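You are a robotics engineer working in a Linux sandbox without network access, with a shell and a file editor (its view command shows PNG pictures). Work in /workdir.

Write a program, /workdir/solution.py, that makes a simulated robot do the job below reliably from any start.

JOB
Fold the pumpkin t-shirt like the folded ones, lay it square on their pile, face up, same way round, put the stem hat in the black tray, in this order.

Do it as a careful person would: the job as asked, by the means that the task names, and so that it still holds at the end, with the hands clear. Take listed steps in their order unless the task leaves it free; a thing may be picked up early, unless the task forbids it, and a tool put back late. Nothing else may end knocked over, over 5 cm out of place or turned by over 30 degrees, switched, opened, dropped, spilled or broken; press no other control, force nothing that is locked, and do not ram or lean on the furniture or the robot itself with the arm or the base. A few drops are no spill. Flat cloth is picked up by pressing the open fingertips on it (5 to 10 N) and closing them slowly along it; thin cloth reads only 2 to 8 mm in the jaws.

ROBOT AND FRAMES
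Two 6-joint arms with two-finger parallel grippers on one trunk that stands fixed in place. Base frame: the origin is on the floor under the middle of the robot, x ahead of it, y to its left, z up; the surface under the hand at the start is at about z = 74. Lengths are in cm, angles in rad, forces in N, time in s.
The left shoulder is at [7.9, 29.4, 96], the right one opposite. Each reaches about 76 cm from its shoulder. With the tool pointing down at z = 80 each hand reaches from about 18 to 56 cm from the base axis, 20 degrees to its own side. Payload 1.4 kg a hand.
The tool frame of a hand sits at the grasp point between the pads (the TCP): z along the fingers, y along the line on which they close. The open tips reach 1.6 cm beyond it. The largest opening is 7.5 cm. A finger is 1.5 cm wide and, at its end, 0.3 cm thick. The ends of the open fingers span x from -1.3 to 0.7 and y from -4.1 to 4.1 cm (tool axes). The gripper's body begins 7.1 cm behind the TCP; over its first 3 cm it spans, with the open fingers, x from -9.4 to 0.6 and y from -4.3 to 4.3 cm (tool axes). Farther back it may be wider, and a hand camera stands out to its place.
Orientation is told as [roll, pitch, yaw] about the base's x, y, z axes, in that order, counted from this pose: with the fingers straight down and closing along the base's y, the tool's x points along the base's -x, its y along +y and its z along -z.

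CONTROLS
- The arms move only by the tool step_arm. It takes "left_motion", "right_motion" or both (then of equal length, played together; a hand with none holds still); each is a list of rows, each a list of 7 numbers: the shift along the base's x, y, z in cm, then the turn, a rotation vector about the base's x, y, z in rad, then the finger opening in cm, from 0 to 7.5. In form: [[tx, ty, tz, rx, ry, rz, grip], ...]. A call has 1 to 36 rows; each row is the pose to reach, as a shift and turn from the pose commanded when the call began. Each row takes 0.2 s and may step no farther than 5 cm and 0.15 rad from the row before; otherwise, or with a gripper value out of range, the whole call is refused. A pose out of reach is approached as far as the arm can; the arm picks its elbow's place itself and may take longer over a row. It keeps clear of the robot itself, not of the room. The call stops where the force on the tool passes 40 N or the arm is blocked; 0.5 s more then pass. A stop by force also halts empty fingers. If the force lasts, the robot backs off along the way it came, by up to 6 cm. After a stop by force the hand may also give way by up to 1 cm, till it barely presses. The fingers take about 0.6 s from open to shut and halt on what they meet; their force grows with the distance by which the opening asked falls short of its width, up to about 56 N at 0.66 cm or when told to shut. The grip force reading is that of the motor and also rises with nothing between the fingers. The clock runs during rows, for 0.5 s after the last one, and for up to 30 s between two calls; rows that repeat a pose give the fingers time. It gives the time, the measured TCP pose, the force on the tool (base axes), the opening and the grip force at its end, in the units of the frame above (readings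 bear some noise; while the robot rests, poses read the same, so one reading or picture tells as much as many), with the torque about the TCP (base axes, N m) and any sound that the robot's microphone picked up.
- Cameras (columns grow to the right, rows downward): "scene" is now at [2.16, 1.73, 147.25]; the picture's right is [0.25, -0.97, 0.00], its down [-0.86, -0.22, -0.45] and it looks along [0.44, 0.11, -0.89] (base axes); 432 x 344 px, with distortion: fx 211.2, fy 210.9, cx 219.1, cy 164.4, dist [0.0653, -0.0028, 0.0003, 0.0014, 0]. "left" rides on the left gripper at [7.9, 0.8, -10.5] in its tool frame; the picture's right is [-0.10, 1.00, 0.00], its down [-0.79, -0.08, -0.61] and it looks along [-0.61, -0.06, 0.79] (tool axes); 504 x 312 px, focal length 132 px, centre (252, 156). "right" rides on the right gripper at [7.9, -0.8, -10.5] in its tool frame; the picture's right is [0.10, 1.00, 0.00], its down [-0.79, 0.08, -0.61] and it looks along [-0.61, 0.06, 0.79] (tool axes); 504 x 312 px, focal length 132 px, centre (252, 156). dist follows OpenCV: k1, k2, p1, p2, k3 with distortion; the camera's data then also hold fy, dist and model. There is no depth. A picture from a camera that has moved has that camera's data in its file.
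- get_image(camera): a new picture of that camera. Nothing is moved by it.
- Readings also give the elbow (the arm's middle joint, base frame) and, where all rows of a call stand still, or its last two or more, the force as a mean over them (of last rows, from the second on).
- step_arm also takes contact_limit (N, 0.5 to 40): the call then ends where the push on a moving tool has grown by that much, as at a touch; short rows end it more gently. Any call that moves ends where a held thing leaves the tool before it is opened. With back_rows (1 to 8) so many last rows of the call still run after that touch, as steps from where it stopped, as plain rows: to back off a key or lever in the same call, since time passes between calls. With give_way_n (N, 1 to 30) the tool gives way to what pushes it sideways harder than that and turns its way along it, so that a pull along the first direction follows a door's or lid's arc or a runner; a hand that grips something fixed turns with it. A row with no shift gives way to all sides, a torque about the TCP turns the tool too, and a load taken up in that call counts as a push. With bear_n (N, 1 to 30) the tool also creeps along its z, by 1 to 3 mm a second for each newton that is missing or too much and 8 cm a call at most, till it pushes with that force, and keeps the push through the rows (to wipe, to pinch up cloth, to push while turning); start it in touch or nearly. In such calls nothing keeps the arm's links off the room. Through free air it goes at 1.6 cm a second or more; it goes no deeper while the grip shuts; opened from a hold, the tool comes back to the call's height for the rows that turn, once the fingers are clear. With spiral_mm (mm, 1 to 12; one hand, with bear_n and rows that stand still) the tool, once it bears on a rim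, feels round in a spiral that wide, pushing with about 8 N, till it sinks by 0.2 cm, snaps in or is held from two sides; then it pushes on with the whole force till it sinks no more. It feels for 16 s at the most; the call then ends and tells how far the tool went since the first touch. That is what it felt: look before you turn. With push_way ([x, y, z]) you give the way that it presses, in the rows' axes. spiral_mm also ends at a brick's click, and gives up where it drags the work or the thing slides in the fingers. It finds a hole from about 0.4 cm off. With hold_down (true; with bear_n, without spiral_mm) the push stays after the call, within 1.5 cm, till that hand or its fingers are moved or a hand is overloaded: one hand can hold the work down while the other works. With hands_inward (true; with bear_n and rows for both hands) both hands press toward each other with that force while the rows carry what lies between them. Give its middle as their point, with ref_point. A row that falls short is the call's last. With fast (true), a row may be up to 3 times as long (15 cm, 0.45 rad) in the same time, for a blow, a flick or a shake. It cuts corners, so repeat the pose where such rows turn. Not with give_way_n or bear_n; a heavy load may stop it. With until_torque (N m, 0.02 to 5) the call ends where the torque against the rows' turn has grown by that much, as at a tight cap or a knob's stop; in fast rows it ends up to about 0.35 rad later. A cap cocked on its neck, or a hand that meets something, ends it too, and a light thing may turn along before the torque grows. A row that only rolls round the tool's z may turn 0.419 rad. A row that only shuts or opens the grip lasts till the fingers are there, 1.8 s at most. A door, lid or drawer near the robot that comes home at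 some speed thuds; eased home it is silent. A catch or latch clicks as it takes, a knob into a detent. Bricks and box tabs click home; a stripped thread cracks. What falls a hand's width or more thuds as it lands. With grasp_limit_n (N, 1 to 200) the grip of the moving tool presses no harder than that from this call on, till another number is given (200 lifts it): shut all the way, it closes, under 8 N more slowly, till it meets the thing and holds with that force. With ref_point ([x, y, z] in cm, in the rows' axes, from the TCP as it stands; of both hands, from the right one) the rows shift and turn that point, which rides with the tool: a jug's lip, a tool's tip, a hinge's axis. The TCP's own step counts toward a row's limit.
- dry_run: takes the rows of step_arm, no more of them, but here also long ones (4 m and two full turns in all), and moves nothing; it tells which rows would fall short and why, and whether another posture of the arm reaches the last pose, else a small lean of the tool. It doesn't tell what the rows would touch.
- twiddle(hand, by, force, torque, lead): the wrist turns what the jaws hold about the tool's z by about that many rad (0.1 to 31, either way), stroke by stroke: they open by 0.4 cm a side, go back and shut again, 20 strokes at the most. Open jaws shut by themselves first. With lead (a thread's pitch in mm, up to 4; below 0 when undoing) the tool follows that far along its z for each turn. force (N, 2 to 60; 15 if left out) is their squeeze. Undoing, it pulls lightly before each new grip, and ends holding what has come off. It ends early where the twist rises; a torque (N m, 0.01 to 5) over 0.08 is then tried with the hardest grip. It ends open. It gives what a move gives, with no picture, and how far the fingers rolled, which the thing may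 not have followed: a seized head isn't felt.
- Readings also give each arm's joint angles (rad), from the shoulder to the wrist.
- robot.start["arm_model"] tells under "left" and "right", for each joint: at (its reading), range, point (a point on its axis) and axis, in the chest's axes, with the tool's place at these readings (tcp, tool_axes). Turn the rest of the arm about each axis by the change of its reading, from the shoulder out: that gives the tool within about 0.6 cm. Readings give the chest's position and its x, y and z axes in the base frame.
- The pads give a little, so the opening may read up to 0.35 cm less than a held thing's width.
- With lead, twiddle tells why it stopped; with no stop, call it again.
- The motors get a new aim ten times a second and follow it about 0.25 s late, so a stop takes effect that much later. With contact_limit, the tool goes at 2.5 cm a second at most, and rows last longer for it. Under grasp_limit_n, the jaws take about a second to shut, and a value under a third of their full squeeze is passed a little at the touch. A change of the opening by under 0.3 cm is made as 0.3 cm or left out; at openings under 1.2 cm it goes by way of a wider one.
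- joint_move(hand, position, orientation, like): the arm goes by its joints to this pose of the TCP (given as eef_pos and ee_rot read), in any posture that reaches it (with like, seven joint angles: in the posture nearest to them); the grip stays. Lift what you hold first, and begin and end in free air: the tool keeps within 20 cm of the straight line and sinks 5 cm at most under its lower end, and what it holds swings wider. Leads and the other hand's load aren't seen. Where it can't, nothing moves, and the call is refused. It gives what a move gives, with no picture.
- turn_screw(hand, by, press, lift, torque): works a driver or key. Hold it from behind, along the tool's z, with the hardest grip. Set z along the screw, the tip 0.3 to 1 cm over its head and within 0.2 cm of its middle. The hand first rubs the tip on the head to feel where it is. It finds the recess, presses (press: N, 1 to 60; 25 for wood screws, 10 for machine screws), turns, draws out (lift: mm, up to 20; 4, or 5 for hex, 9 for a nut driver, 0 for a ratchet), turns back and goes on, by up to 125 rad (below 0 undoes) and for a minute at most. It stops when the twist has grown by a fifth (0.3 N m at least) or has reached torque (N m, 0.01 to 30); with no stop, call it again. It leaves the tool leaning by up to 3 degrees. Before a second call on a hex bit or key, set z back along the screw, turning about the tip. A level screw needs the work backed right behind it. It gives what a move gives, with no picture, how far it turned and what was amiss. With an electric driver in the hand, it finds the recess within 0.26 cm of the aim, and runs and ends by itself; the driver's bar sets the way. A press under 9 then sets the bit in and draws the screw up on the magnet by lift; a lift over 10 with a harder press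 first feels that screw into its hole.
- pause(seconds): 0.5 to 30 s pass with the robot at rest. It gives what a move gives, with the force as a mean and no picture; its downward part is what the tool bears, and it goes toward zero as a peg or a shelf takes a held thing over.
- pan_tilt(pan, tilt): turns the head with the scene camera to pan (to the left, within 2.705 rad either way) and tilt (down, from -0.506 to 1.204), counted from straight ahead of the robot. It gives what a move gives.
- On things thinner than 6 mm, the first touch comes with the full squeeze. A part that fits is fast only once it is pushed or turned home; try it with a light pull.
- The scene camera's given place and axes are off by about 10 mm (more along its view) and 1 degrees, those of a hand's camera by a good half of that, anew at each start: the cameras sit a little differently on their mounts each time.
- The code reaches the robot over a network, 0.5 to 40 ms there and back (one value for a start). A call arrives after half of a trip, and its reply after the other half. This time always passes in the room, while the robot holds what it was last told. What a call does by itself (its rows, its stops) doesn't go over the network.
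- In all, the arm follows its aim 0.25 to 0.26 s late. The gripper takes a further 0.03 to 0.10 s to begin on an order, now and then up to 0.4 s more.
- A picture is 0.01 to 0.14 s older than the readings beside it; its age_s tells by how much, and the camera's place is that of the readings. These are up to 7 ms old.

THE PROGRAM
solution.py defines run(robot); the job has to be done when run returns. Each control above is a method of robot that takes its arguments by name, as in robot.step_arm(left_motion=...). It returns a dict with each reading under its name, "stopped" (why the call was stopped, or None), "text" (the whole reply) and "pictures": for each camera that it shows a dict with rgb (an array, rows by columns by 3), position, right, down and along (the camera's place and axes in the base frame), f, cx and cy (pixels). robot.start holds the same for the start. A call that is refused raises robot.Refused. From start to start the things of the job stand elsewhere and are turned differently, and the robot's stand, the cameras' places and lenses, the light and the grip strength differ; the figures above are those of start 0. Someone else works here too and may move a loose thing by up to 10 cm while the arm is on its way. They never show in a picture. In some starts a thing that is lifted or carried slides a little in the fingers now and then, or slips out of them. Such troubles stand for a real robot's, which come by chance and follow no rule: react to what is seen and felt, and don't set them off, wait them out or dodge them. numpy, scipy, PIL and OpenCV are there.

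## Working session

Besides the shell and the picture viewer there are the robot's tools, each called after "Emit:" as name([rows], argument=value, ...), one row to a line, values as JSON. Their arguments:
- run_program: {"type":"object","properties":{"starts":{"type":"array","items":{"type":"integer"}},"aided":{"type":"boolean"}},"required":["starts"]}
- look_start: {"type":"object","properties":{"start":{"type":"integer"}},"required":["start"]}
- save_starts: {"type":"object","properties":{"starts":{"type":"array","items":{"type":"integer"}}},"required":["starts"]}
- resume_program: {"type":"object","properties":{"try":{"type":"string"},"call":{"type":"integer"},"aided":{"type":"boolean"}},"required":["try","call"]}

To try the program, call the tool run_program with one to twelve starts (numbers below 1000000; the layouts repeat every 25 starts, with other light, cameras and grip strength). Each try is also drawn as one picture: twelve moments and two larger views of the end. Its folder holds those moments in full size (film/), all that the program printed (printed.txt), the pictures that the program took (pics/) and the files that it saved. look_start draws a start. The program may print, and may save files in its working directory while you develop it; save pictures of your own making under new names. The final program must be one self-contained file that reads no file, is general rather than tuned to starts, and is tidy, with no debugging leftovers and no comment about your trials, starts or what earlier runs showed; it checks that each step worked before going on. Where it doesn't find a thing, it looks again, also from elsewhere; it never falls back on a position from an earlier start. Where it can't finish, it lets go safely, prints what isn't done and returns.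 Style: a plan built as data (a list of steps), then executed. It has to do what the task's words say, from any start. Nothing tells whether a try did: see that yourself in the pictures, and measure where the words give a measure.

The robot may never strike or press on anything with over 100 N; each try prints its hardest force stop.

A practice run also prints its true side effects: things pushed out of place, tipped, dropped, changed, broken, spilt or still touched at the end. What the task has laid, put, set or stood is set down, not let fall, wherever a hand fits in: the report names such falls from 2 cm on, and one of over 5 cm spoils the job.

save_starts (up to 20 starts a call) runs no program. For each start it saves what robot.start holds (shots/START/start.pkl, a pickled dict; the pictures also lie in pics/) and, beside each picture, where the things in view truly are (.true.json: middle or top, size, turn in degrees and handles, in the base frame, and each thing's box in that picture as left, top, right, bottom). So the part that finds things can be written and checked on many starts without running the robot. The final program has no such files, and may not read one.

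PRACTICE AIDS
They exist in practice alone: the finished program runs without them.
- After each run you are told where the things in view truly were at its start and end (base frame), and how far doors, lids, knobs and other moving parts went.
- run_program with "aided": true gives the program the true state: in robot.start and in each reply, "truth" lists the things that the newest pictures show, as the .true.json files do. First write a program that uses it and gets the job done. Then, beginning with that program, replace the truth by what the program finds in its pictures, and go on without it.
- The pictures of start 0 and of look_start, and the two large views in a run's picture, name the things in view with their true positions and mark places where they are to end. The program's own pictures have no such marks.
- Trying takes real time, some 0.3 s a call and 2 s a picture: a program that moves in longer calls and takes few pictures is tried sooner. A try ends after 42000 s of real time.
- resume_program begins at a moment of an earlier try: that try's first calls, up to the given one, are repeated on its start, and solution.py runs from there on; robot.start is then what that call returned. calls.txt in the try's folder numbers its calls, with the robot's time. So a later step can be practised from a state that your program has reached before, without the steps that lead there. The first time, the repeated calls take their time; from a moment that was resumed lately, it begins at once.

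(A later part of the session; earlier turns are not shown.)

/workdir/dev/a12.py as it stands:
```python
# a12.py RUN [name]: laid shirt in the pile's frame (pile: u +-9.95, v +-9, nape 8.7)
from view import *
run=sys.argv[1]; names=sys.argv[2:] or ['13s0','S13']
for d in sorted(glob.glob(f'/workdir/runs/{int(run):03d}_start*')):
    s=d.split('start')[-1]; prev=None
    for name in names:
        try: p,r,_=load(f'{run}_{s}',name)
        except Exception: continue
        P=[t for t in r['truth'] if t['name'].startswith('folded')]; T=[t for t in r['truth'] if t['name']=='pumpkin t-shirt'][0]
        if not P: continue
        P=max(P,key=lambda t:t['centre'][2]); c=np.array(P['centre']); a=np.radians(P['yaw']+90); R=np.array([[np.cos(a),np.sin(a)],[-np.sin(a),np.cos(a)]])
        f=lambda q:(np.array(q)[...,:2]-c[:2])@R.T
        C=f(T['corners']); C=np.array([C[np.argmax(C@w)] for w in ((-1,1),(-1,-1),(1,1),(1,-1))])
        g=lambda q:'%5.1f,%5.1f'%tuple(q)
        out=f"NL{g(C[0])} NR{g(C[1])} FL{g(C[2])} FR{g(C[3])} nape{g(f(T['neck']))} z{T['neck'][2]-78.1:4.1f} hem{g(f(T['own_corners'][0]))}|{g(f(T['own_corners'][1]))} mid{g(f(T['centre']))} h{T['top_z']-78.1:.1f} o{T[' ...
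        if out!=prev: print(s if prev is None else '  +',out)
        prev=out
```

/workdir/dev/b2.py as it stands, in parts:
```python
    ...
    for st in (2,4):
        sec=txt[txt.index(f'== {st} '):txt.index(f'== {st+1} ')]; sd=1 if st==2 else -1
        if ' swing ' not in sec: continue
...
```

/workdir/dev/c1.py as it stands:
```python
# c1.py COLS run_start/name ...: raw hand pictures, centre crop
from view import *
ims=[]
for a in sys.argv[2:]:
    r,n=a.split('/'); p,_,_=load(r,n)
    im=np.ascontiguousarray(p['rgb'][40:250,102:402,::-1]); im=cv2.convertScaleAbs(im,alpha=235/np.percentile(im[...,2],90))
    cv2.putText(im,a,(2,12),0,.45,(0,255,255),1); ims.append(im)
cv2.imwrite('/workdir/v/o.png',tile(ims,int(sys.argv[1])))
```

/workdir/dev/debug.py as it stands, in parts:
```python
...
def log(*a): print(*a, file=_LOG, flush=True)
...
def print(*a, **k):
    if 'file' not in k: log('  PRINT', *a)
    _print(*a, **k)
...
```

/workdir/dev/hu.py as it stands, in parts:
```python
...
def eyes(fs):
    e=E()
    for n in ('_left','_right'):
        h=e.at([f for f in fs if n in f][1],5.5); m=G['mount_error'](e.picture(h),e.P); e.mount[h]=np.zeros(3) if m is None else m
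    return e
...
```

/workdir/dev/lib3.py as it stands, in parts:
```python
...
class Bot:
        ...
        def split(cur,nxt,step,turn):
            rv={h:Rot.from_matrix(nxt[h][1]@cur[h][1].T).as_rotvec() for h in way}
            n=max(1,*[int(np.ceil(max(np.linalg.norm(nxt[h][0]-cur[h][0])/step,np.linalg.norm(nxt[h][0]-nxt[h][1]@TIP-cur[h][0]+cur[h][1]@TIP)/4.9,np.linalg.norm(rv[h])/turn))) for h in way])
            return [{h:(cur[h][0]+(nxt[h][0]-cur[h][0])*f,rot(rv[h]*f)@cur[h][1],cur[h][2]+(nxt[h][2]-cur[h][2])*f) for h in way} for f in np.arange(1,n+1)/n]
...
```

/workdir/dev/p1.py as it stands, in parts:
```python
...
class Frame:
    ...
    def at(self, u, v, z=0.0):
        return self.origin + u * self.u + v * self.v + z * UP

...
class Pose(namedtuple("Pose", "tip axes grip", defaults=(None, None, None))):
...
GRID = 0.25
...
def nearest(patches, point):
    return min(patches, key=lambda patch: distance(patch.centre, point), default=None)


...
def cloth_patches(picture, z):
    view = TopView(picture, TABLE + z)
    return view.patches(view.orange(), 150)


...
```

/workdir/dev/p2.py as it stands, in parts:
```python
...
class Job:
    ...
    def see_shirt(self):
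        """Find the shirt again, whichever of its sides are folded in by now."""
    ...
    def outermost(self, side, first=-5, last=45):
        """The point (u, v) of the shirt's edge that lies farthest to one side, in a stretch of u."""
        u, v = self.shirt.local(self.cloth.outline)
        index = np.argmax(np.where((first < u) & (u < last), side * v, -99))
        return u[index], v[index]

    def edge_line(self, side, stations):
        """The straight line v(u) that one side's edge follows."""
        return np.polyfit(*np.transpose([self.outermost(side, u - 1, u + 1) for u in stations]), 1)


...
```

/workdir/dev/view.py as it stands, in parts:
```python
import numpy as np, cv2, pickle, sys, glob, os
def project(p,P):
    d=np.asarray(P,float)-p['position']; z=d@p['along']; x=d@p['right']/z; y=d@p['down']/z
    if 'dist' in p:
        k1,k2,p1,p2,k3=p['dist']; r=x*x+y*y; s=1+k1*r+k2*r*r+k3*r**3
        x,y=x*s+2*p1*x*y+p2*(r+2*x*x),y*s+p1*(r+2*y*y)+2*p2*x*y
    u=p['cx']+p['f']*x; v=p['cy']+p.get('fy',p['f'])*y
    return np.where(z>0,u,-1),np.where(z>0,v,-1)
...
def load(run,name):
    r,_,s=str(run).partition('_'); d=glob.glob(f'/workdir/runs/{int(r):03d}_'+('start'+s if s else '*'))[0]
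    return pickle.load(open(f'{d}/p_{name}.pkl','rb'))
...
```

View /workdir/v/o.png

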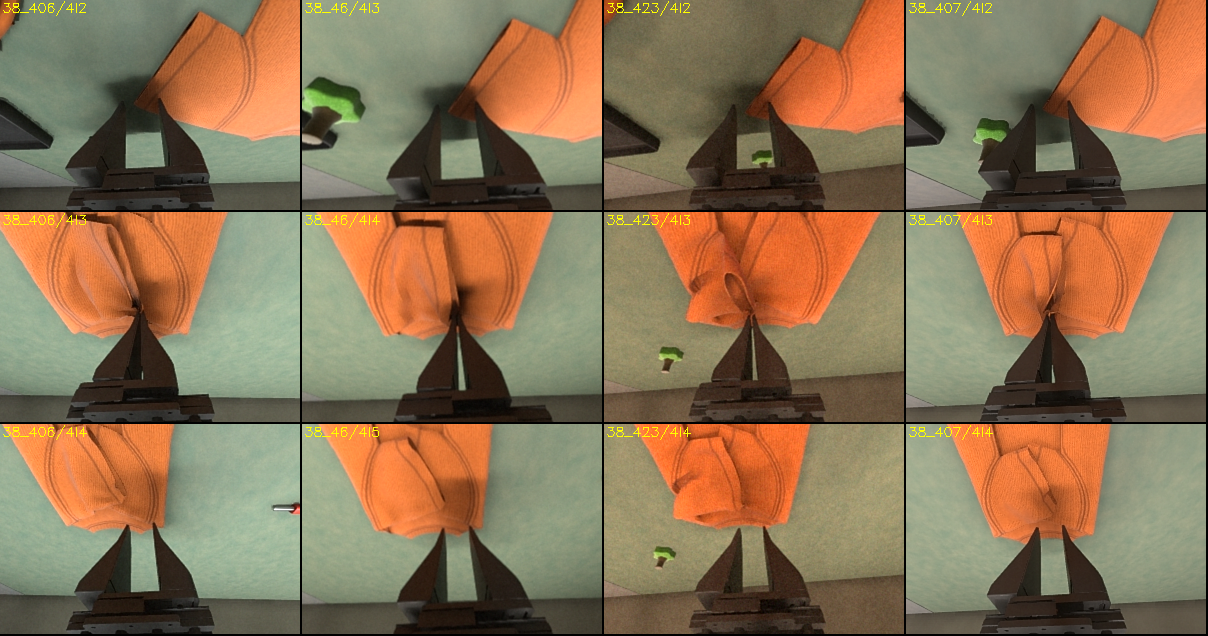

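```bash
cd /workdir/dev; N=13s0,S13 K=7.8 C=3 python3 b1.py 38 429,454,401,46,423,407,419,406,12,303,310,309; python3 a12.py 38 S13
```

```text
12 NL -8.8,  9.7 NR-10.4, -8.4 FL  6.9,  9.0 FR  6.9, -8.6 nape  8.0,  0.7 z 0.3 hem  5.7,  3.3|  5.4, -4.3 mid -1.9,  0.3 h3.4 o0.28
303 NL-11.6,  8.2 NR-10.2, -9.8 FL  7.1,  7.9 FR  6.3, -9.7 nape  7.4, -0.3 z 0.1 hem  4.1,  5.6|  1.6, -5.1 mid -3.1, -0.5 h3.3 o0.31
309 NL -8.1,  7.5 NR -7.5,-10.5 FL  7.7,  8.2 FR  9.4, -8.8 nape  8.8,  0.6 z 0.6 hem  7.4,  3.9|  7.6, -6.2 mid -0.1, -0.9 h3.7 o0.28
310 NL -9.7,  9.5 NR-10.4, -8.8 FL  7.2,  9.4 FR  7.2, -8.2 nape  7.7,  0.1 z 0.3 hem  6.2,  5.9|  4.9, -5.5 mid -1.9,  0.1 h3.4 o0.29
401 NL -9.2,  8.2 NR -9.0,-10.3 FL  7.6,  9.4 FR  8.2, -8.6 nape  8.0,  0.5 z 1.4 hem  7.4,  5.4|  7.2, -6.8 mid -1.0, -0.4 h3.6 o0.29
406 NL -8.4,  6.7 NR -9.6, -8.0 FL  6.8, 10.3 FR  6.8, -8.9 nape  8.6,  1.0 z 0.2 hem  7.4,  5.2|  5.8, -5.7 mid -0.8,  0.0 h4.2 o0.28
407 NL-10.4,  8.8 NR -9.5, -9.8 FL  6.9,  9.7 FR  7.4, -8.1 nape  8.1,  0.4 z 0.1 hem  5.6,  3.5|  5.7, -6.3 mid -1.7, -0.0 h3.2 o0.3
419 NL -8.6,  9.9 NR -8.1, -9.0 FL  6.9, 10.6 FR  9.0, -7.3 nape  8.8,  1.2 z 0.1 hem  6.9,  6.9|  6.3, -5.7 mid -0.9,  0.8 h3.8 o0.29
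423 NL -8.8,  8.8 NR -9.2, -8.4 FL  9.2,  9.2 FR  7.8, -9.0 nape  8.8, -0.5 z 0.8 hem  8.3,  6.5|  5.8, -5.9 mid -0.4,  0.2 h4.4 o0.29
429 NL -7.1,  7.8 NR -9.3, -7.3 FL  7.7,  8.7 FR  6.3, -9.8 nape  8.6, -1.3 z 0.3 hem  7.0,  4.0|  4.7, -6.9 mid -1.0, -0.3 h4.1 o0.26
454 NL -9.3,  9.1 NR -8.1, -9.3 FL  8.3,  9.4 FR  7.9, -8.2 nape  8.3, -0.2 z 0.8 hem  7.7,  5.3|  6.1, -4.6 mid -0.7,  0.2 h3.1 o0.29
46 NL -8.7,  9.1 NR -8.7, -9.2 FL  6.9,  8.5 FR  6.9, -9.4 nape  7.7, -0.6 z 0.2 hem  6.8,  3.2|  5.7, -6.0 mid -1.4, -0.1 h3.6 o0.28
```

View /workdir/v/o.png

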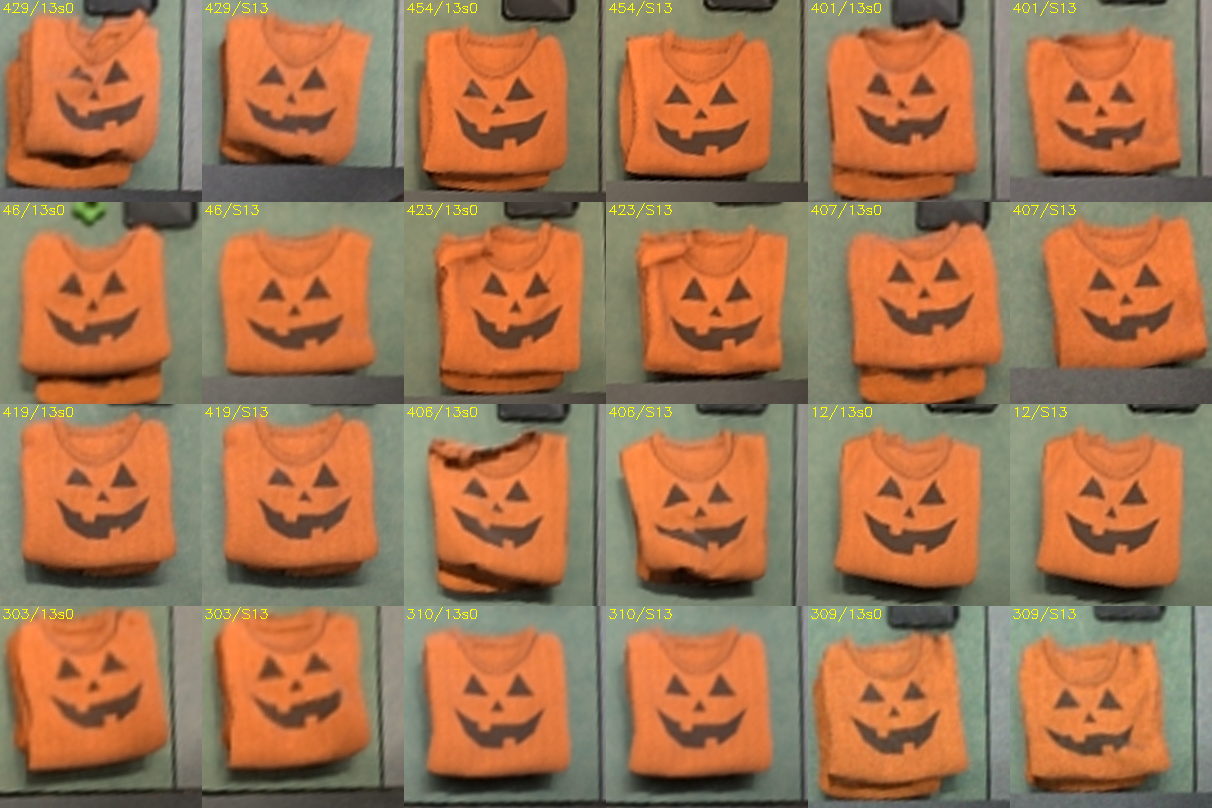

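```bash
cd /workdir/dev; for s in 429 454 406; do echo "--- $s"; sed -n '/== 11 /,/== 13 /p' ../runs/038_start$s/log.txt | grep -v "match\|pic 11[lr][0-2]\|pic 1.r" | cut -c1-170 | tail -n +4; done; python3 c1.py 4 38_429/11l4 38_429/12l0 38_429/12r0 38_429/12l1 38_454/11l4 38_454/12l0 38_454/12r0 38_454/12l1 38_406/11l4 38_406/12l0 38_406/12r0 38_406/12l1
```

```text
--- 429
134 [158] land_on_edges l[33.8 10.9 75.7][7 -33 -87] F[0 0 1] o7.48/0 r[35.5 0.3 76. ][-6 -33 100] F[0 -1 0] o7.5/0 
135 [160] press l[33.9 10.8 74.3][7 -33 -87] F[-2 2 8] o7.48/0 r[35.9 0.8 74.1][-7 -34 100] F[0 -1 4] o7.5/0 
138 [161] land_on_edges r[34.9 -3.2 76.3][-6 -32 99] F[1 0 0] o7.5/0 
139 [163] press r[35.1 -3.1 74.3][-7 -33 100] F[1 0 1] o7.5/0 
140 [165] press r[35.5 -2.5 74.1][-8 -34 101] F[-1 -2 7] o7.49/0 
142 [168] pinch_up l[38.8 10.3 74.1][32 -32 -101] F[-2 1 6] o0.9/29 r[40. -1.4 73.5][-33 -32 114] F[0 0 5] o0.84/52 
143 [169] lift l[38.7 10.4 75. ][27 -30 -98] F[1 0 -1] o0.9/28 r[40. -1.5 74.4][-28 -30 111] F[0 0 1] o0.83/52 
144 [170] missed_layers l[40.2 10.6 76.7][27 -30 -98] F[0 -1 0] o0.9/28 r[41.3 -1.6 75.8][-27 -30 110] F[-1 0 -1] o0.83/52 
145 pic 11l3 [[39.9, 8.8, 78.2], [40.0, -0.8, 77.9], [40.1, 8.1, 75.2], [40.7, 0.9, 76.6]] [38.0, 3.9, 76.6] 79.9
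147 [171] missed_layers l[39.3 10.3 75.8][28 -30 -99] F[0 0 0] o0.9/28 r[40.6 -1.4 75.3][-28 -30 111] F[1 0 1] o0.83/52 
  > missed_layers []
  > take_edge [14.71  5.09 -5.53]
148 [172] carry l[38.5 9.6 78.9][1 -34 -85] F[-3 -2 0] o0.88/27 r[40.2 -3.7 78.7][-3 -34 99] F[-1 1 0] o0.83/52 
149 pic 11l4 [[38.5, 7.8, 80.0], [39.6, -2.8, 80.2], [38.5, 6.5, 77.1], [39.9, -0.9, 78.8]] [37.2, 2.4, 79.2] 82.6
  > after: True shirt [29.53 12.27] -3.5 box [42.51  5.37] 6.0 [22.13 18.01  0.99]
== 12 lay it on the pile (call 150) bias [-1.9 -1.9]
151 [175] carry l[41.9 10.7 94.8][5 -34 -87] F[0 -3 -1] o0.88/27 r[43. -2.8 94.4][-6 -34 100] F[0 1 -1] o0.83/52 
152 [179] carry l[19.5 -17.3 96.5][4 -35 -95] F[1 -5 0] o0.87/27 r[18.1 -30. 95.9][-8 -23 86] F[0 2 2] o0.83/52 
153 pic 12l0 [[18.2, -19.8, 97.4], [18.0, -30.7, 97.2], [18.2, -21.8, 94.1], [19.3, -28.7, 95.6]] [16.4, -25.0, 96.3] 99.8
155 [182] carry l[31.1 -17.8 85.6][-5 -35 -90] F[-3 1 -1] o0.87/26 r[29.9 -30.4 84.3][5 -35 85] F[-1 2 1] o0.83/52 
156 [183] carry l[34.8 -18. 81.8][-8 -35 -88] F[-2 -1 0] o0.87/26 r[33.6 -30.7 80.9][9 -35 83] F[-1 2 1] o0.83/52 
157 pic 12l1 [[34.0, -20.2, 82.5], [33.8, -31.2, 81.4], [32.4, -22.1, 79.7], [34.1, -28.8, 79.8]] [31.9, -25.4, 81.4] 84.4
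158 [186] release l[43.8 -15.3 85.7][12 -33 -98] F[1 -1 0] o4.2/0 r[42.2 -34.2 85.1][-10 -32 94] F[2 1 -1] o4.24/0 
159 pic 12l2 [[36.7, -20.5, 79.2], [36.6, -31.3, 78.4], [32.8, -22.1, 79.4], [34.8, -28.8, 78.8]] [39.3, -27.3, 78.5] 82.3
160 [188] let_fall l[41.1 -8.9 88.7][12 -32 -98] F[1 -1 0] o4.2/0 r[39.1 -39.8 88.2][-10 -30 88] F[1 -1 -1] o4.24/0 
  > after: True shirt [29.53 12.27] -3.5 box [42.51  5.37] 6.0 [22.13 18.01  0.99]
== 13 set it square on the pile (call 160) bias [-1.9 -1.9]
--- 454
135 [159] land_on_edges l[33.9 11.7 75.7][7 -33 -87] F[0 0 1] o7.49/0 r[35.8 1.2 75.7][-6 -33 100] F[0 0 0] o7.46/0 
136 [161] press l[34. 11.6 74.3][7 -33 -87] F[-3 2 8] o7.49/0 r[36.1 1.5 74.1][-7 -34 100] F[-1 -2 4] o7.46/0 
139 [162] land_on_edges r[35.5 -2.6 76.1][-6 -32 99] F[1 1 -1] o7.46/0 
140 [164] press r[35.8 -2.3 74.1][-7 -33 100] F[0 0 1] o7.46/0 
141 [166] press r[35.8 -2.3 74. ][-7 -33 100] F[-1 -3 7] o7.46/0 
143 [170] pinch_up l[38.9 11.2 74.1][31 -32 -101] F[-1 1 5] o0.81/46 r[40.2 -1.1 73.4][-31 -31 113] F[-1 -1 4] o0.88/17 
144 [171] lift l[38.7 11.4 75.2][27 -30 -98] F[0 1 -1] o0.78/45 r[40. -1.3 74.5][-27 -30 110] F[1 0 -2] o0.86/16 
145 [172] missed_layers l[40.3 11.7 76.8][27 -30 -98] F[0 -1 -1] o0.78/45 r[41.6 -1. 76.4][-27 -30 110] F[-1 0 0] o0.86/17 
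146 pic 11l3 [[39.5, 10.0, 79.0], [41.1, 1.2, 77.7], [40.5, 9.1, 75.2], [41.6, 2.4, 76.5]] [38.4, 4.6, 77.4] 79.8
148 [172] missed_layers l[39.3 11.4 76. ][28 -30 -99] F[0 2 1] o0.78/45 r[40.9 -1. 75.8][-28 -30 111] F[0 0 0] o0.86/17 
  > missed_layers []
  > take_edge [15.31  5.18 -4.74]
149 [174] carry l[38.9 10.8 78.7][2 -34 -85] F[-2 -1 0] o0.78/44 r[40.4 -3.5 78.4][-1 -34 97] F[-2 1 0] o0.86/15 
150 pic 11l4 [[38.8, 9.2, 80.7], [40.1, -1.2, 78.7], [39.2, 7.5, 76.7], [40.4, 0.6, 77.5]] [38.0, 3.1, 79.6] 81.5
  > after: True shirt [27.04 11.66] -1.9 box [40.49  6.48] 6.0 [21.09 17.92  1.  ]
== 12 lay it on the pile (call 151) bias [ 1.2 -1.3]
152 [176] carry l[42.3 11.6 94.9][5 -34 -87] F[0 -1 -2] o0.78/45 r[44.1 -2.7 94.4][-5 -34 99] F[-1 2 -2] o0.86/15 
153 [180] carry l[19.4 -16.3 96.6][5 -35 -94] F[2 -4 0] o0.78/45 r[18.4 -29.9 96.2][-7 -25 87] F[0 0 -1] o0.86/15 
154 pic 12l0 [[18.1, -18.5, 98.4], [19.2, -29.3, 96.2], [18.0, -21.3, 92.5], [19.4, -27.2, 94.7]] [17.0, -24.5, 97.0] 99.0
156 [183] carry l[30.4 -16.4 85.4][-4 -35 -89] F[-2 0 -1] o0.78/44 r[29. -30. 84.1][7 -35 85] F[0 2 0] o0.86/15 
157 [185] carry l[34.1 -16.7 81.7][-8 -35 -87] F[-1 -1 0] o0.78/45 r[33.1 -30.3 80.8][11 -35 83] F[-1 2 1] o0.86/15 
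158 pic 12l1 [[33.5, -18.6, 83.4], [33.5, -29.3, 80.2], [29.9, -21.1, 79.4], [32.7, -26.9, 79.1]] [32.1, -24.7, 82.0] 84.1
159 [188] release l[42.7 -13.9 85.8][12 -32 -97] F[2 -2 0] o4.21/0 r[41.8 -33.5 85.1][-11 -32 95] F[1 1 -1] o4.16/0 
160 pic 12l2 [[37.0, -19.2, 78.8], [34.7, -29.1, 78.7], [29.9, -21.0, 79.2], [32.9, -26.7, 78.8]] [38.5, -24.0, 78.5] 81.6
161 [189] let_fall l[39.6 -7.7 89. ][12 -32 -97] F[2 -1 1] o4.21/0 r[39. -39.2 88.2][-9 -30 89] F[0 1 -1] o4.16/0 
  > after: True shirt [27.04 11.66] -1.9 box [40.49  6.48] 6.0 [21.09 17.92  1.  ]
== 13 set it square on the pile (call 161) bias [ 1.2 -1.3]
--- 406
162 [197] land_on_edges l[38.5 21.4 75.7][7 -32 -95] F[0 0 2] o7.49/0 r[36.2 11.4 76.1][-7 -34 93] F[-1 0 1] o7.49/0 
163 [199] press l[38.8 21.3 75. ][8 -33 -95] F[0 1 5] o7.49/0 r[36.5 11.8 75.6][-8 -34 94] F[-2 -3 4] o7.49/0 
166 [203] pinch_up l[43.1 20.6 75.4][32 -31 -109] F[-3 0 8] o0.78/46 r[40.8 12.8 75.8][-31 -33 106] F[-1 -2 6] o0.83/47 
167 [204] lift l[43. 21.1 76.3][27 -32 -106] F[1 -1 -1] o0.78/46 r[40.3 11.9 76.5][-28 -31 104] F[-1 0 1] o0.81/46 
168 [204] missed_layers l[44.3 21. 78. ][27 -31 -106] F[0 -2 -1] o0.78/46 r[41.7 11.7 78.1][-27 -30 104] F[1 1 -2] o0.81/47 
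169 pic 11l3 [[43.1, 20.6, 79.9], [41.9, 11.1, 77.7], [44.5, 17.6, 76.5], [43.0, 13.9, 76.8]] [41.7, 15.1, 76.4] 80.8
171 [205] missed_layers l[43.5 21.2 77.1][28 -31 -106] F[0 0 1] o0.78/46 r[40.7 12.1 77.3][-28 -31 105] F[1 2 -1] o0.81/47 
  > missed_layers []
  > take_edge [11.1   5.83 -4.06]
172 [206] carry l[43.6 20.6 79.6][1 -34 -92] F[-1 -1 0] o0.75/45 r[41.6 10.9 81.1][-3 -35 92] F[-1 0 0] o0.81/47 
173 pic 11l4 [[43.4, 20.2, 82.2], [42.0, 10.4, 80.9], [44.2, 17.2, 78.3], [42.7, 13.3, 79.6]] [41.4, 14.5, 79.6] 83.3
  > after: True shirt [26.59 23.07] -5.4 box [43.73 16.22] -1.0 [21.21 18.04  1.  ]
== 12 lay it on the pile (call 174) bias [ 0.9 -2.6]
175 [209] carry l[47.1 20.6 95.4][5 -34 -94] F[0 -1 0] o0.75/45 r[45.2 10.6 95.9][-8 -40 95] F[2 3 0] o0.81/48 
176 [213] carry l[20.8 -13.1 96.9][4 -36 -89] F[-1 -1 -1] o0.75/44 r[20.9 -22.4 96.2][-5 -34 97] F[0 2 0] o0.81/47 
177 pic 12l0 [[21.1, -12.2, 97.7], [21.0, -22.1, 96.4], [22.3, -15.1, 92.7], [21.4, -19.2, 95.5]] [20.0, -18.0, 95.2] 98.7
179 [216] carry l[32.1 -12. 85. ][-4 -36 -85] F[-4 1 0] o0.73/45 r[31.7 -21.4 83.9][5 -35 92] F[-1 2 0] o0.81/47 
180 [217] carry l[35.6 -12. 81.5][-8 -35 -82] F[-1 0 1] o0.73/45 r[35.5 -21.2 80.8][9 -34 90] F[-1 1 0] o0.81/47 
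181 pic 12l1 [[36.0, -11.1, 83.0], [35.9, -20.9, 81.4], [33.7, -13.7, 79.0], [36.2, -18.0, 80.6]] [34.4, -16.8, 80.6] 83.8
182 [221] release l[43.7 -8.5 85.5][12 -33 -93] F[1 -2 -1] o4.26/0 r[43.8 -23.5 85.1][-11 -32 100] F[0 0 -1] o4.21/0 
183 pic 12l2 [[41.5, -11.0, 79.3], [39.4, -21.2, 78.6], [35.2, -13.3, 78.9], [38.3, -17.7, 78.7]] [40.6, -15.8, 81.4] 83.3
184 [222] let_fall l[40.3 -2.4 88.5][12 -32 -92] F[1 -1 1] o4.26/0 r[41.3 -29.8 88.1][-10 -32 100] F[0 -1 0] o4.21/0 
  > after: True shirt [26.59 23.07] -5.4 box [43.73 16.22] -1.0 [21.21 18.04  1.  ]
== 13 set it square on the pile (call 184) bias [ 0.9 -2.6]
```

View /workdir/v/o.png

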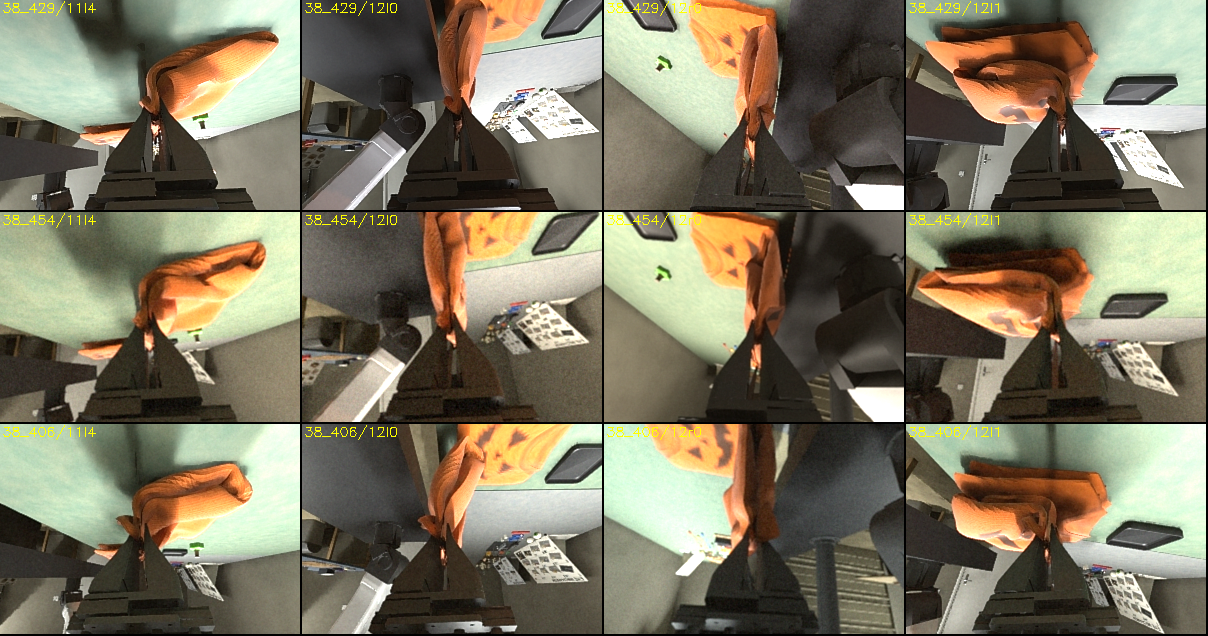

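```bash
cd /workdir/dev; cat > c2.py <<'E'
# lay: predictors of the landing place
from view import *
import re, p1 as Q
num=lambda t:np.array([float(x) for x in re.findall(r'-?\d+\.?\d*',t)])
rows=[]
for run in sys.argv[1:]:
  for d in sorted(glob.glob(f'/workdir/runs/{int(run):03d}_start*')):
    s=d.split('start')[-1]
    try:
        st=pickle.load(open(d+'/state12.pkl','rb')); p,r,_=load(f'{run}_{s}','13s0'); txt=open(d+'/log.txt').read()
        p0,r0,_=load(f'{run}_{s}','10s0')
    except Exception as e: continue
    P=[t for t in r['truth'] if t['name'].startswith('folded')]; T=[t for t in r['truth'] if t['name']=='pumpkin t-shirt'][0]
    P=max(P,key=lambda t:t['centre'][2]); c=np.array(P['centre']); a=np.radians(P['yaw']+90); R=np.array([[np.cos(a),np.sin(a)],[-np.sin(a),np.cos(a)]])
    f=lambda q:(np.array(q)[...,:2]-c[:2])@R.T
    C=f(T['corners']); C=np.array([C[np.argmax(C@w)] for w in ((-1,1),(-1,-1),(1,1),(1,-1))])
    T0=[t for t in r0['truth'] if t['name']=='pumpkin t-shirt'][0]; C0=np.array(T0['corners'])[:,:2]; C0=C0[np.argsort(C0[:,0])]
    tl=np.linalg.norm(C0[2:].mean(0)-np.array(T0['neck'][:2]))+1.2
    L=st['cloth'][2]['length']; sc=st.get('scale',1); g=st['gathered']; px=st['pile_frames']['right'][2]['origin'][0]
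    start=max(-12.3,18.3-px); rn=L-g+1.1
    m=num(re.findall(r'match_face shift (.*)',txt)[0])
    rows.append((int(run),int(s),L,sc,tl,g,start,rn,C[:2,0].mean(),f(T['neck'])[0],C[0,1]-C[1,1],T['top_z']-78.1,T0['top_z']-74,m[0],m[1],m[2],np.degrees(a)))
A=np.array(rows); np.set_printoptions(precision=2,suppress=True,linewidth=200)
for r in rows: print('%d %3d L%5.1f sc%5.2f true%5.1f g%4.1f st%5.1f run%5.1f near%5.1f nape%5.1f w%5.1f h%4.1f h0%4.1f face%5.1f%5.1f%4.0f yaw%4.0f'%r)
np.save('c2.npy',A)
for name,x in (('L',A[:,2]),('L*sc',A[:,2]*A[:,3])): print(name,'vs true sd',np.std(x-A[:,4]),np.mean(x-A[:,4]))
E
python3 c2.py 32 34 37 38
```

```text
32 300 L 21.6 sc 0.97 true 20.8 g 7.5 st -9.8 run 15.2 near -6.1 nape 12.4 w 18.6 h 4.0 h0 4.1 face  3.8  0.1  -1 yaw   1
32 303 L 21.0 sc 1.01 true 20.2 g 8.5 st-12.3 run 13.6 near -5.8 nape 10.6 w 18.8 h 3.8 h0 4.4 face  3.8  0.4  -3 yaw   0
32 304 L 20.8 sc 1.00 true 20.7 g 7.1 st -9.0 run 14.8 near -8.3 nape  9.7 w 16.3 h 3.4 h0 4.3 face  1.3 -1.0  -3 yaw  -2
32 305 L 21.1 sc 0.99 true 20.9 g 7.2 st -8.6 run 14.9 near -5.6 nape 12.0 w 18.3 h 3.9 h0 4.0 face  3.0 -0.0   4 yaw   1
32 306 L 21.2 sc 1.00 true 21.1 g 7.3 st-12.3 run 15.0 near -8.8 nape  8.8 w 17.5 h 3.3 h0 3.8 face  0.5  0.8  -2 yaw   2
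32 307 L 21.4 sc 1.00 true 21.4 g 8.7 st -9.8 run 13.8 near -5.4 nape 11.2 w 18.4 h 3.2 h0 3.5 face  3.7  0.5   8 yaw   3
32 308 L 21.9 sc 0.99 true 21.2 g 7.6 st-12.3 run 15.4 near -9.5 nape  9.5 w 14.9 h 3.7 h0 5.7 face  0.8  0.9   5 yaw   5
32 309 L 21.3 sc 0.99 true 21.1 g 7.3 st -9.4 run 15.0 near -5.8 nape 11.2 w 14.6 h 4.2 h0 4.1 face  3.4 -1.0   5 yaw   1
32 310 L 22.0 sc 0.99 true 21.7 g 8.9 st-12.3 run 14.2 near -9.1 nape  5.6 w 15.5 h 5.0 h0 3.6 face  0.5 -1.6   8 yaw   1
32 331 L 21.7 sc 0.97 true 20.9 g 7.5 st-12.3 run 15.2 near -9.2 nape  8.3 w 18.4 h 3.7 h0 3.9 face -0.4  0.3  -3 yaw   2
32 333 L 21.1 sc 1.00 true 20.8 g 7.3 st-12.3 run 15.0 near-10.1 nape  8.5 w 18.4 h 3.2 h0 4.0 face -1.0  0.9   7 yaw   5
32 335 L 21.6 sc 1.00 true 20.2 g 7.5 st-12.3 run 15.2 near -8.7 nape  8.4 w 18.3 h 3.7 h0 4.7 face -0.1  1.3   9 yaw   1
34  37 L 21.9 sc 0.99 true 21.0 g 7.6 st-12.3 run 15.4 near -4.2 nape  8.4 w 16.8 h 5.1 h0 4.3 face  4.7  0.9  -8 yaw  -2
34  38 L 21.4 sc 0.99 true 20.9 g 8.1 st-12.3 run 14.4 near -8.5 nape  9.5 w 17.0 h 3.7 h0 4.3 face  1.1  1.2   4 yaw   1
34  39 L 22.7 sc 0.96 true 21.2 g 8.3 st-12.3 run 15.5 near -6.0 nape  7.8 w 17.3 h 5.1 h0 3.9 face  4.2  0.4  -1 yaw   4
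34  40 L 21.1 sc 1.01 true 20.9 g 7.3 st-12.3 run 15.0 near-11.5 nape  6.6 w 18.3 h 3.2 h0 3.8 face -0.1  1.7  -4 yaw   4
34  41 L 21.7 sc 0.98 true 21.0 g 8.2 st -9.2 run 14.5 near -3.7 nape 13.0 w 17.8 h 3.2 h0 3.9 face  5.0 -1.9  -1 yaw  -2
34  42 L 21.9 sc 0.99 true 20.6 g 8.3 st-12.3 run 14.7 near -7.6 nape  9.2 w 17.6 h 3.5 h0 4.3 face  1.2  0.8   5 yaw   2
34  43 L 21.8 sc 0.98 true 21.1 g 7.6 st-10.8 run 15.3 near -6.2 nape 11.6 w 18.5 h 3.5 h0 4.2 face  2.6  0.7   2 yaw   1
34  44 L 21.1 sc 0.99 true 19.0 g 8.0 st-12.3 run 14.3 near -5.3 nape  7.8 w 19.3 h 4.5 h0 4.3 face  2.4  0.8   1 yaw  -2
34  45 L 21.1 sc 0.99 true 20.5 g 7.9 st-12.3 run 14.2 near -6.5 nape 10.0 w 17.7 h 3.5 h0 3.8 face  2.1 -1.0  -4 yaw  -3
34  46 L 21.1 sc 0.97 true 20.2 g 7.3 st -9.1 run 15.0 near -2.4 nape 12.7 w 18.5 h 3.8 h0 3.9 face  5.6  0.4   8 yaw   2
34  47 L 20.3 sc 1.02 true 20.7 g 7.6 st-10.3 run 13.8 near -6.3 nape  9.8 w 17.8 h 5.1 h0 4.3 face  1.8 -0.0   2 yaw   2
34  48 L 21.7 sc 0.98 true 20.9 g 8.3 st -9.4 run 14.6 near -3.7 nape 12.3 w 17.9 h 3.5 h0 3.6 face  5.4 -1.4   6 yaw  -1
37  12 L 20.9 sc 1.00 true 21.0 g 7.1 st-12.3 run 14.8 near -9.5 nape  8.6 w 18.3 h 3.4 h0 3.9 face -0.7  1.2  -5 yaw  -2
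37  17 L 21.2 sc 1.01 true 20.0 g 7.3 st-12.3 run 15.0 near -9.2 nape  8.2 w 18.3 h 3.5 h0 4.1 face -0.7  0.9   6 yaw   2
37  19 L 21.4 sc 0.99 true 20.5 g 7.4 st-12.3 run 15.1 near -7.7 nape 10.2 w 18.4 h 3.5 h0 4.0 face  1.6  2.3   1 yaw  -2
37  21 L 21.1 sc 1.00 true 20.7 g 7.2 st -9.6 run 14.9 near -6.2 nape 11.0 w 17.3 h 3.9 h0 4.1 face  2.8  2.1  -5 yaw   2
37 401 L 20.3 sc 1.00 true 19.9 g 6.9 st -9.1 run 14.5 near -3.5 nape 12.5 w 17.4 h 4.3 h0 5.0 face  5.0  1.5  -9 yaw   0
37 404 L 20.5 sc 1.02 true 20.5 g 7.0 st -9.1 run 14.7 near -7.9 nape 10.4 w 16.9 h 4.6 h0 5.1 face  1.8 -0.3  -6 yaw  -2
37 406 L 20.7 sc 0.99 true 20.0 g 7.1 st-12.3 run 14.8 near -8.0 nape  8.2 w 18.5 h 4.9 h0 3.5 face -0.0  2.3 -10 yaw   2
37 407 L 21.0 sc 0.99 true 20.5 g 7.2 st -9.8 run 14.9 near -5.2 nape 11.7 w 18.1 h 4.6 h0 3.8 face  4.2  1.6   0 yaw   3
37 419 L 21.7 sc 0.97 true 21.1 g 7.5 st-12.3 run 15.2 near -7.8 nape 10.7 w 18.2 h 3.3 h0 4.1 face  2.9  2.6   0 yaw  -2
37 423 L 21.1 sc 1.00 true 20.5 g 7.2 st -9.1 run 14.9 near -5.2 nape 11.9 w 18.4 h 3.4 h0 3.8 face  4.7 -0.3   4 yaw  -1
37 429 L 21.1 sc 1.00 true 19.9 g 7.2 st -9.7 run 14.9 near -6.4 nape 10.2 w 16.4 h 3.8 h0 4.3 face  2.2 -1.0  -6 yaw  -2
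37 454 L 20.0 sc 1.00 true 19.8 g 6.9 st -9.0 run 14.2 near -6.7 nape  8.8 w 16.1 h 4.0 h0 4.3 face  1.2 -1.6  -6 yaw  -2
38  12 L 20.4 sc 1.00 true 20.3 g 6.9 st-12.3 run 14.6 near -9.6 nape  8.0 w 18.1 h 3.4 h0 4.1 face -0.6  0.8  -6 yaw  -2
38 303 L 21.6 sc 1.01 true 21.0 g 7.5 st-12.3 run 15.2 near-10.8 nape  7.4 w 18.1 h 3.2 h0 4.1 face -0.5 -0.4   7 yaw   2
38 309 L 21.1 sc 0.99 true 19.6 g 7.2 st -9.4 run 14.9 near -7.0 nape 10.6 w 18.1 h 3.7 h0 4.2 face  2.1 -1.1   3 yaw   1
38 310 L 21.1 sc 0.99 true 20.8 g 7.3 st-12.3 run 15.0 near-10.0 nape  7.7 w 18.3 h 3.4 h0 4.1 face -0.9  0.8  -3 yaw   1
38 401 L 20.8 sc 1.00 true 21.0 g 7.1 st -8.8 run 14.8 near -6.1 nape 11.6 w 18.4 h 3.3 h0 4.3 face  3.2 -0.5   1 yaw   0
38 406 L 21.2 sc 0.99 true 20.7 g 7.3 st-12.3 run 15.0 near -7.9 nape  7.5 w 15.4 h 5.2 h0 4.2 face  1.7  0.8  -7 yaw   2
38 407 L 21.5 sc 0.99 true 21.1 g 7.4 st -9.7 run 15.1 near -5.3 nape 12.5 w 18.5 h 3.5 h0 3.6 face  4.8  0.2  -3 yaw   3
38 419 L 21.5 sc 0.98 true 20.5 g 7.4 st-12.3 run 15.1 near -8.3 nape  8.8 w 18.9 h 3.8 h0 3.9 face  0.3  0.8   3 yaw  -2
38 423 L 21.8 sc 1.00 true 21.9 g 7.6 st -9.2 run 15.3 near -7.4 nape 10.8 w 17.3 h 4.4 h0 4.7 face  2.0 -0.5   2 yaw  -1
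38 429 L 22.1 sc 1.00 true 21.5 g 7.6 st -9.0 run 15.6 near -6.0 nape 11.3 w 14.9 h 4.2 h0 4.3 face  3.2 -1.4   4 yaw  -2
38 454 L 21.1 sc 1.00 true 20.5 g 7.2 st -9.0 run 14.9 near -7.3 nape 10.4 w 18.4 h 3.5 h0 4.1 face  1.7  0.6   1 yaw  -2
38  46 L 21.9 sc 0.97 true 20.1 g 7.6 st -9.4 run 15.4 near -4.6 nape 11.2 w 18.0 h 4.6 h0 4.0 face  4.1  1.5  -1 yaw   2
L vs true sd 0.5175730958010191 0.6182358664903082
L*sc vs true sd 0.44734650480512417 0.4601714842849615
```

```bash
cd /workdir/dev; N=7s0,10s0,13s0,S13 K=5.8 C=2 python3 b1.py 32 308,309,304,306; cp ../v/o.png ../v/a.png;  N=7s0,10s0,13s0,S13 K=5.8 C=2 python3 b1.py 37 429,454; cp ../v/o.png ../v/b.png; N=7s0,10s0,13s0,S13 K=5.8 C=2 python3 b1.py 38 429,406,454,46; python3 -c "
import cv2,numpy as np
cv2.imwrite('/workdir/v/o.png',np.vstack([cv2.imread('/workdir/v/%s.png'%n) for n in 'abo']))"
```

```text
(no output)
```

View /workdir/v/o.png

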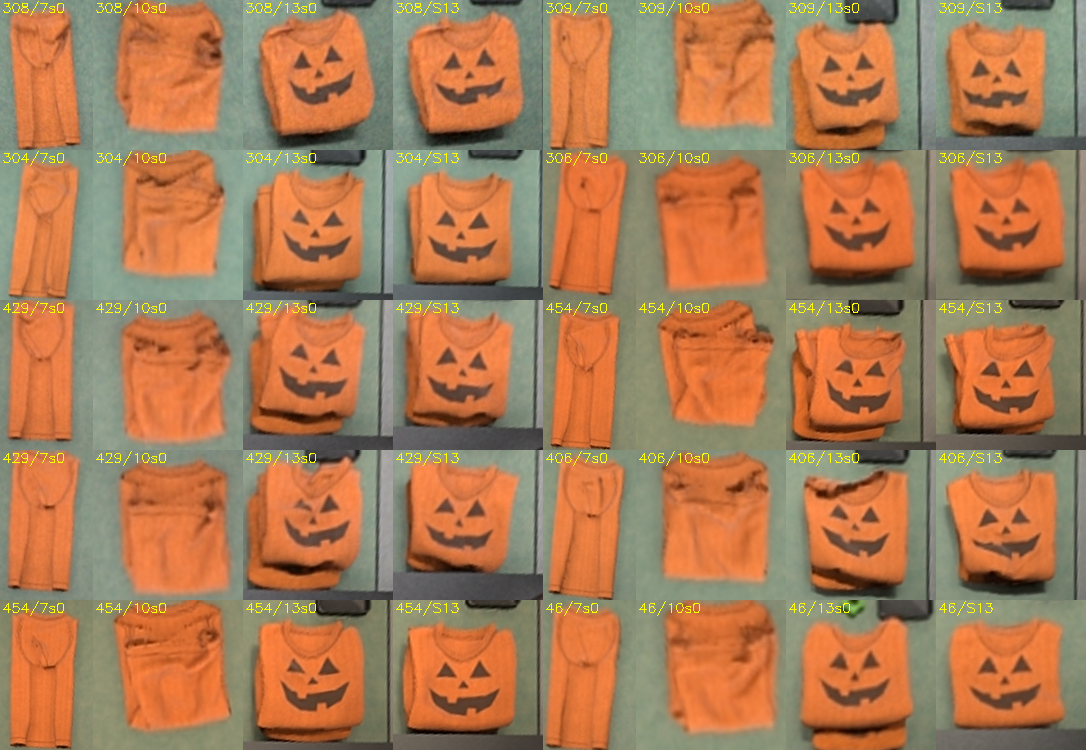

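```bash
cd /workdir/dev; cp p1.py old_p1_38.py; cp p2.py old_p2_38.py; cat > c3.py <<'E'
# chest excess by old and new window, for every picture taken while a sleeve was held
from view import *
import re
src=open('p1.py').read()+open('old_p2_38.py').read(); exec(src.replace('def project','def project'),globals())
def rich(v):
    if isinstance(v, tuple) and v and isinstance(v[0], str) and v[0] == '@':
        if v[1] == 'Pose': return Pose(**v[2])
        o = object.__new__(globals()[v[1]]); vars(o).update(rich(v[2])); return o
    return {k: rich(x) for k, x in v.items()} if isinstance(v, dict) else v
run=sys.argv[1]
for d in sorted(glob.glob(f'/workdir/runs/{int(run):03d}_start*')):
    s=d.split('start')[-1]; txt=open(d+'/log.txt').read(); out=f'{s:>3}'
    for st,side in ((2,1),(4,-1)):
        S=rich(pickle.load(open(f'{d}/state{st}.pkl','rb'))); job=object.__new__(Job); vars(job).update(S)
        sec=txt[txt.index(f'== {st} '):txt.index(f'== {st+1} ')]
        def pic(n):
            p=load(f'{run}_{s}',n)[0]; return {**p,'rgb':(p['rgb']*S['gains']['scene']).astype('f4')}
        class E:
            def find(s,name,f): return f(s.p)
        job.eyes=E(); job.eyes.p=pic(f'{st}s0'); job.see_shirt(); out+=' |'
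        for n in re.findall(r'pic (\d+s\d+) .*\n  > hem_width',sec):
            job.cloth=nearest(cloth_patches(pic(n),0.5),job.shirt.at(12,0)); e=job.edge_line(-side,range(5,21,2)); w=[]
            for a,b in ((26,30),(24,36)):
                u,v=job.outermost(side,a,b); w.append(job.scale*(side*(v-np.polyval(e,u))+GRID/2)-9.1-(15.05 if side>0 else 9.1))
            out+=' %4.1f/%4.1f@%2.0f'%(*w,u)
    print(out)
E
python3 c3.py 38
```

```text
 12 |  0.7/ 1.3@36  0.6/ 0.8@36 -0.1/ 0.3@36 |  1.6/ 2.4@36  0.3/ 1.0@35
303 |  0.8/ 1.2@34  0.3/ 0.6@35 |  1.8/ 2.5@35  0.7/ 1.2@33  0.3/ 0.9@36
309 |  0.4/ 0.7@34  0.3/ 0.3@28 -0.1/-0.1@28 | -0.2/ 0.0@35
310 | -0.2/ 0.1@34 |  0.8/ 1.0@36  0.3/ 0.5@36 -0.3/ 0.1@36
401 |  1.6/ 3.4@36  0.6/ 0.9@33  0.1/ 0.1@35 |  0.8/ 1.3@36  0.6/ 1.1@36  0.1/ 0.6@36
406 |  1.4/ 1.4@28  0.4/ 0.8@35 -0.1/ 0.5@36 |  2.0/ 2.0@36  1.0/ 1.3@36 -0.2/ 0.0@36
407 |  1.4/ 1.4@24  0.7/ 0.9@32  0.1/ 0.6@35 |  0.2/ 0.8@36
419 |  1.3/ 1.5@30  0.7/ 0.7@29 -0.0/ 0.4@36 |  0.7/ 0.6@36  0.4/ 0.6@36  0.2/ 0.4@36
423 |  0.6/ 0.8@31  0.6/ 0.9@32 -0.1/ 0.1@33 | -0.0/ 0.2@35 -0.3/ 0.7@35 -0.3/ 0.7@35
429 | -0.1/-0.1@31  0.0/ 0.0@31 -0.3/-0.5@36 |  0.4/ 1.0@35  0.4/ 1.0@36  0.1/ 0.7@36
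454 | -0.0/ 0.3@36  0.1/ 0.3@36 -0.1/ 0.3@36 |  0.5/ 1.0@36  0.2/ 0.7@36
 46 |  1.7/ 2.4@35  0.8/ 0.7@32  0.0/ 0.2@36 |  1.4/ 1.5@34  0.2/ 0.3@34 -0.0/ 0.1@35
```

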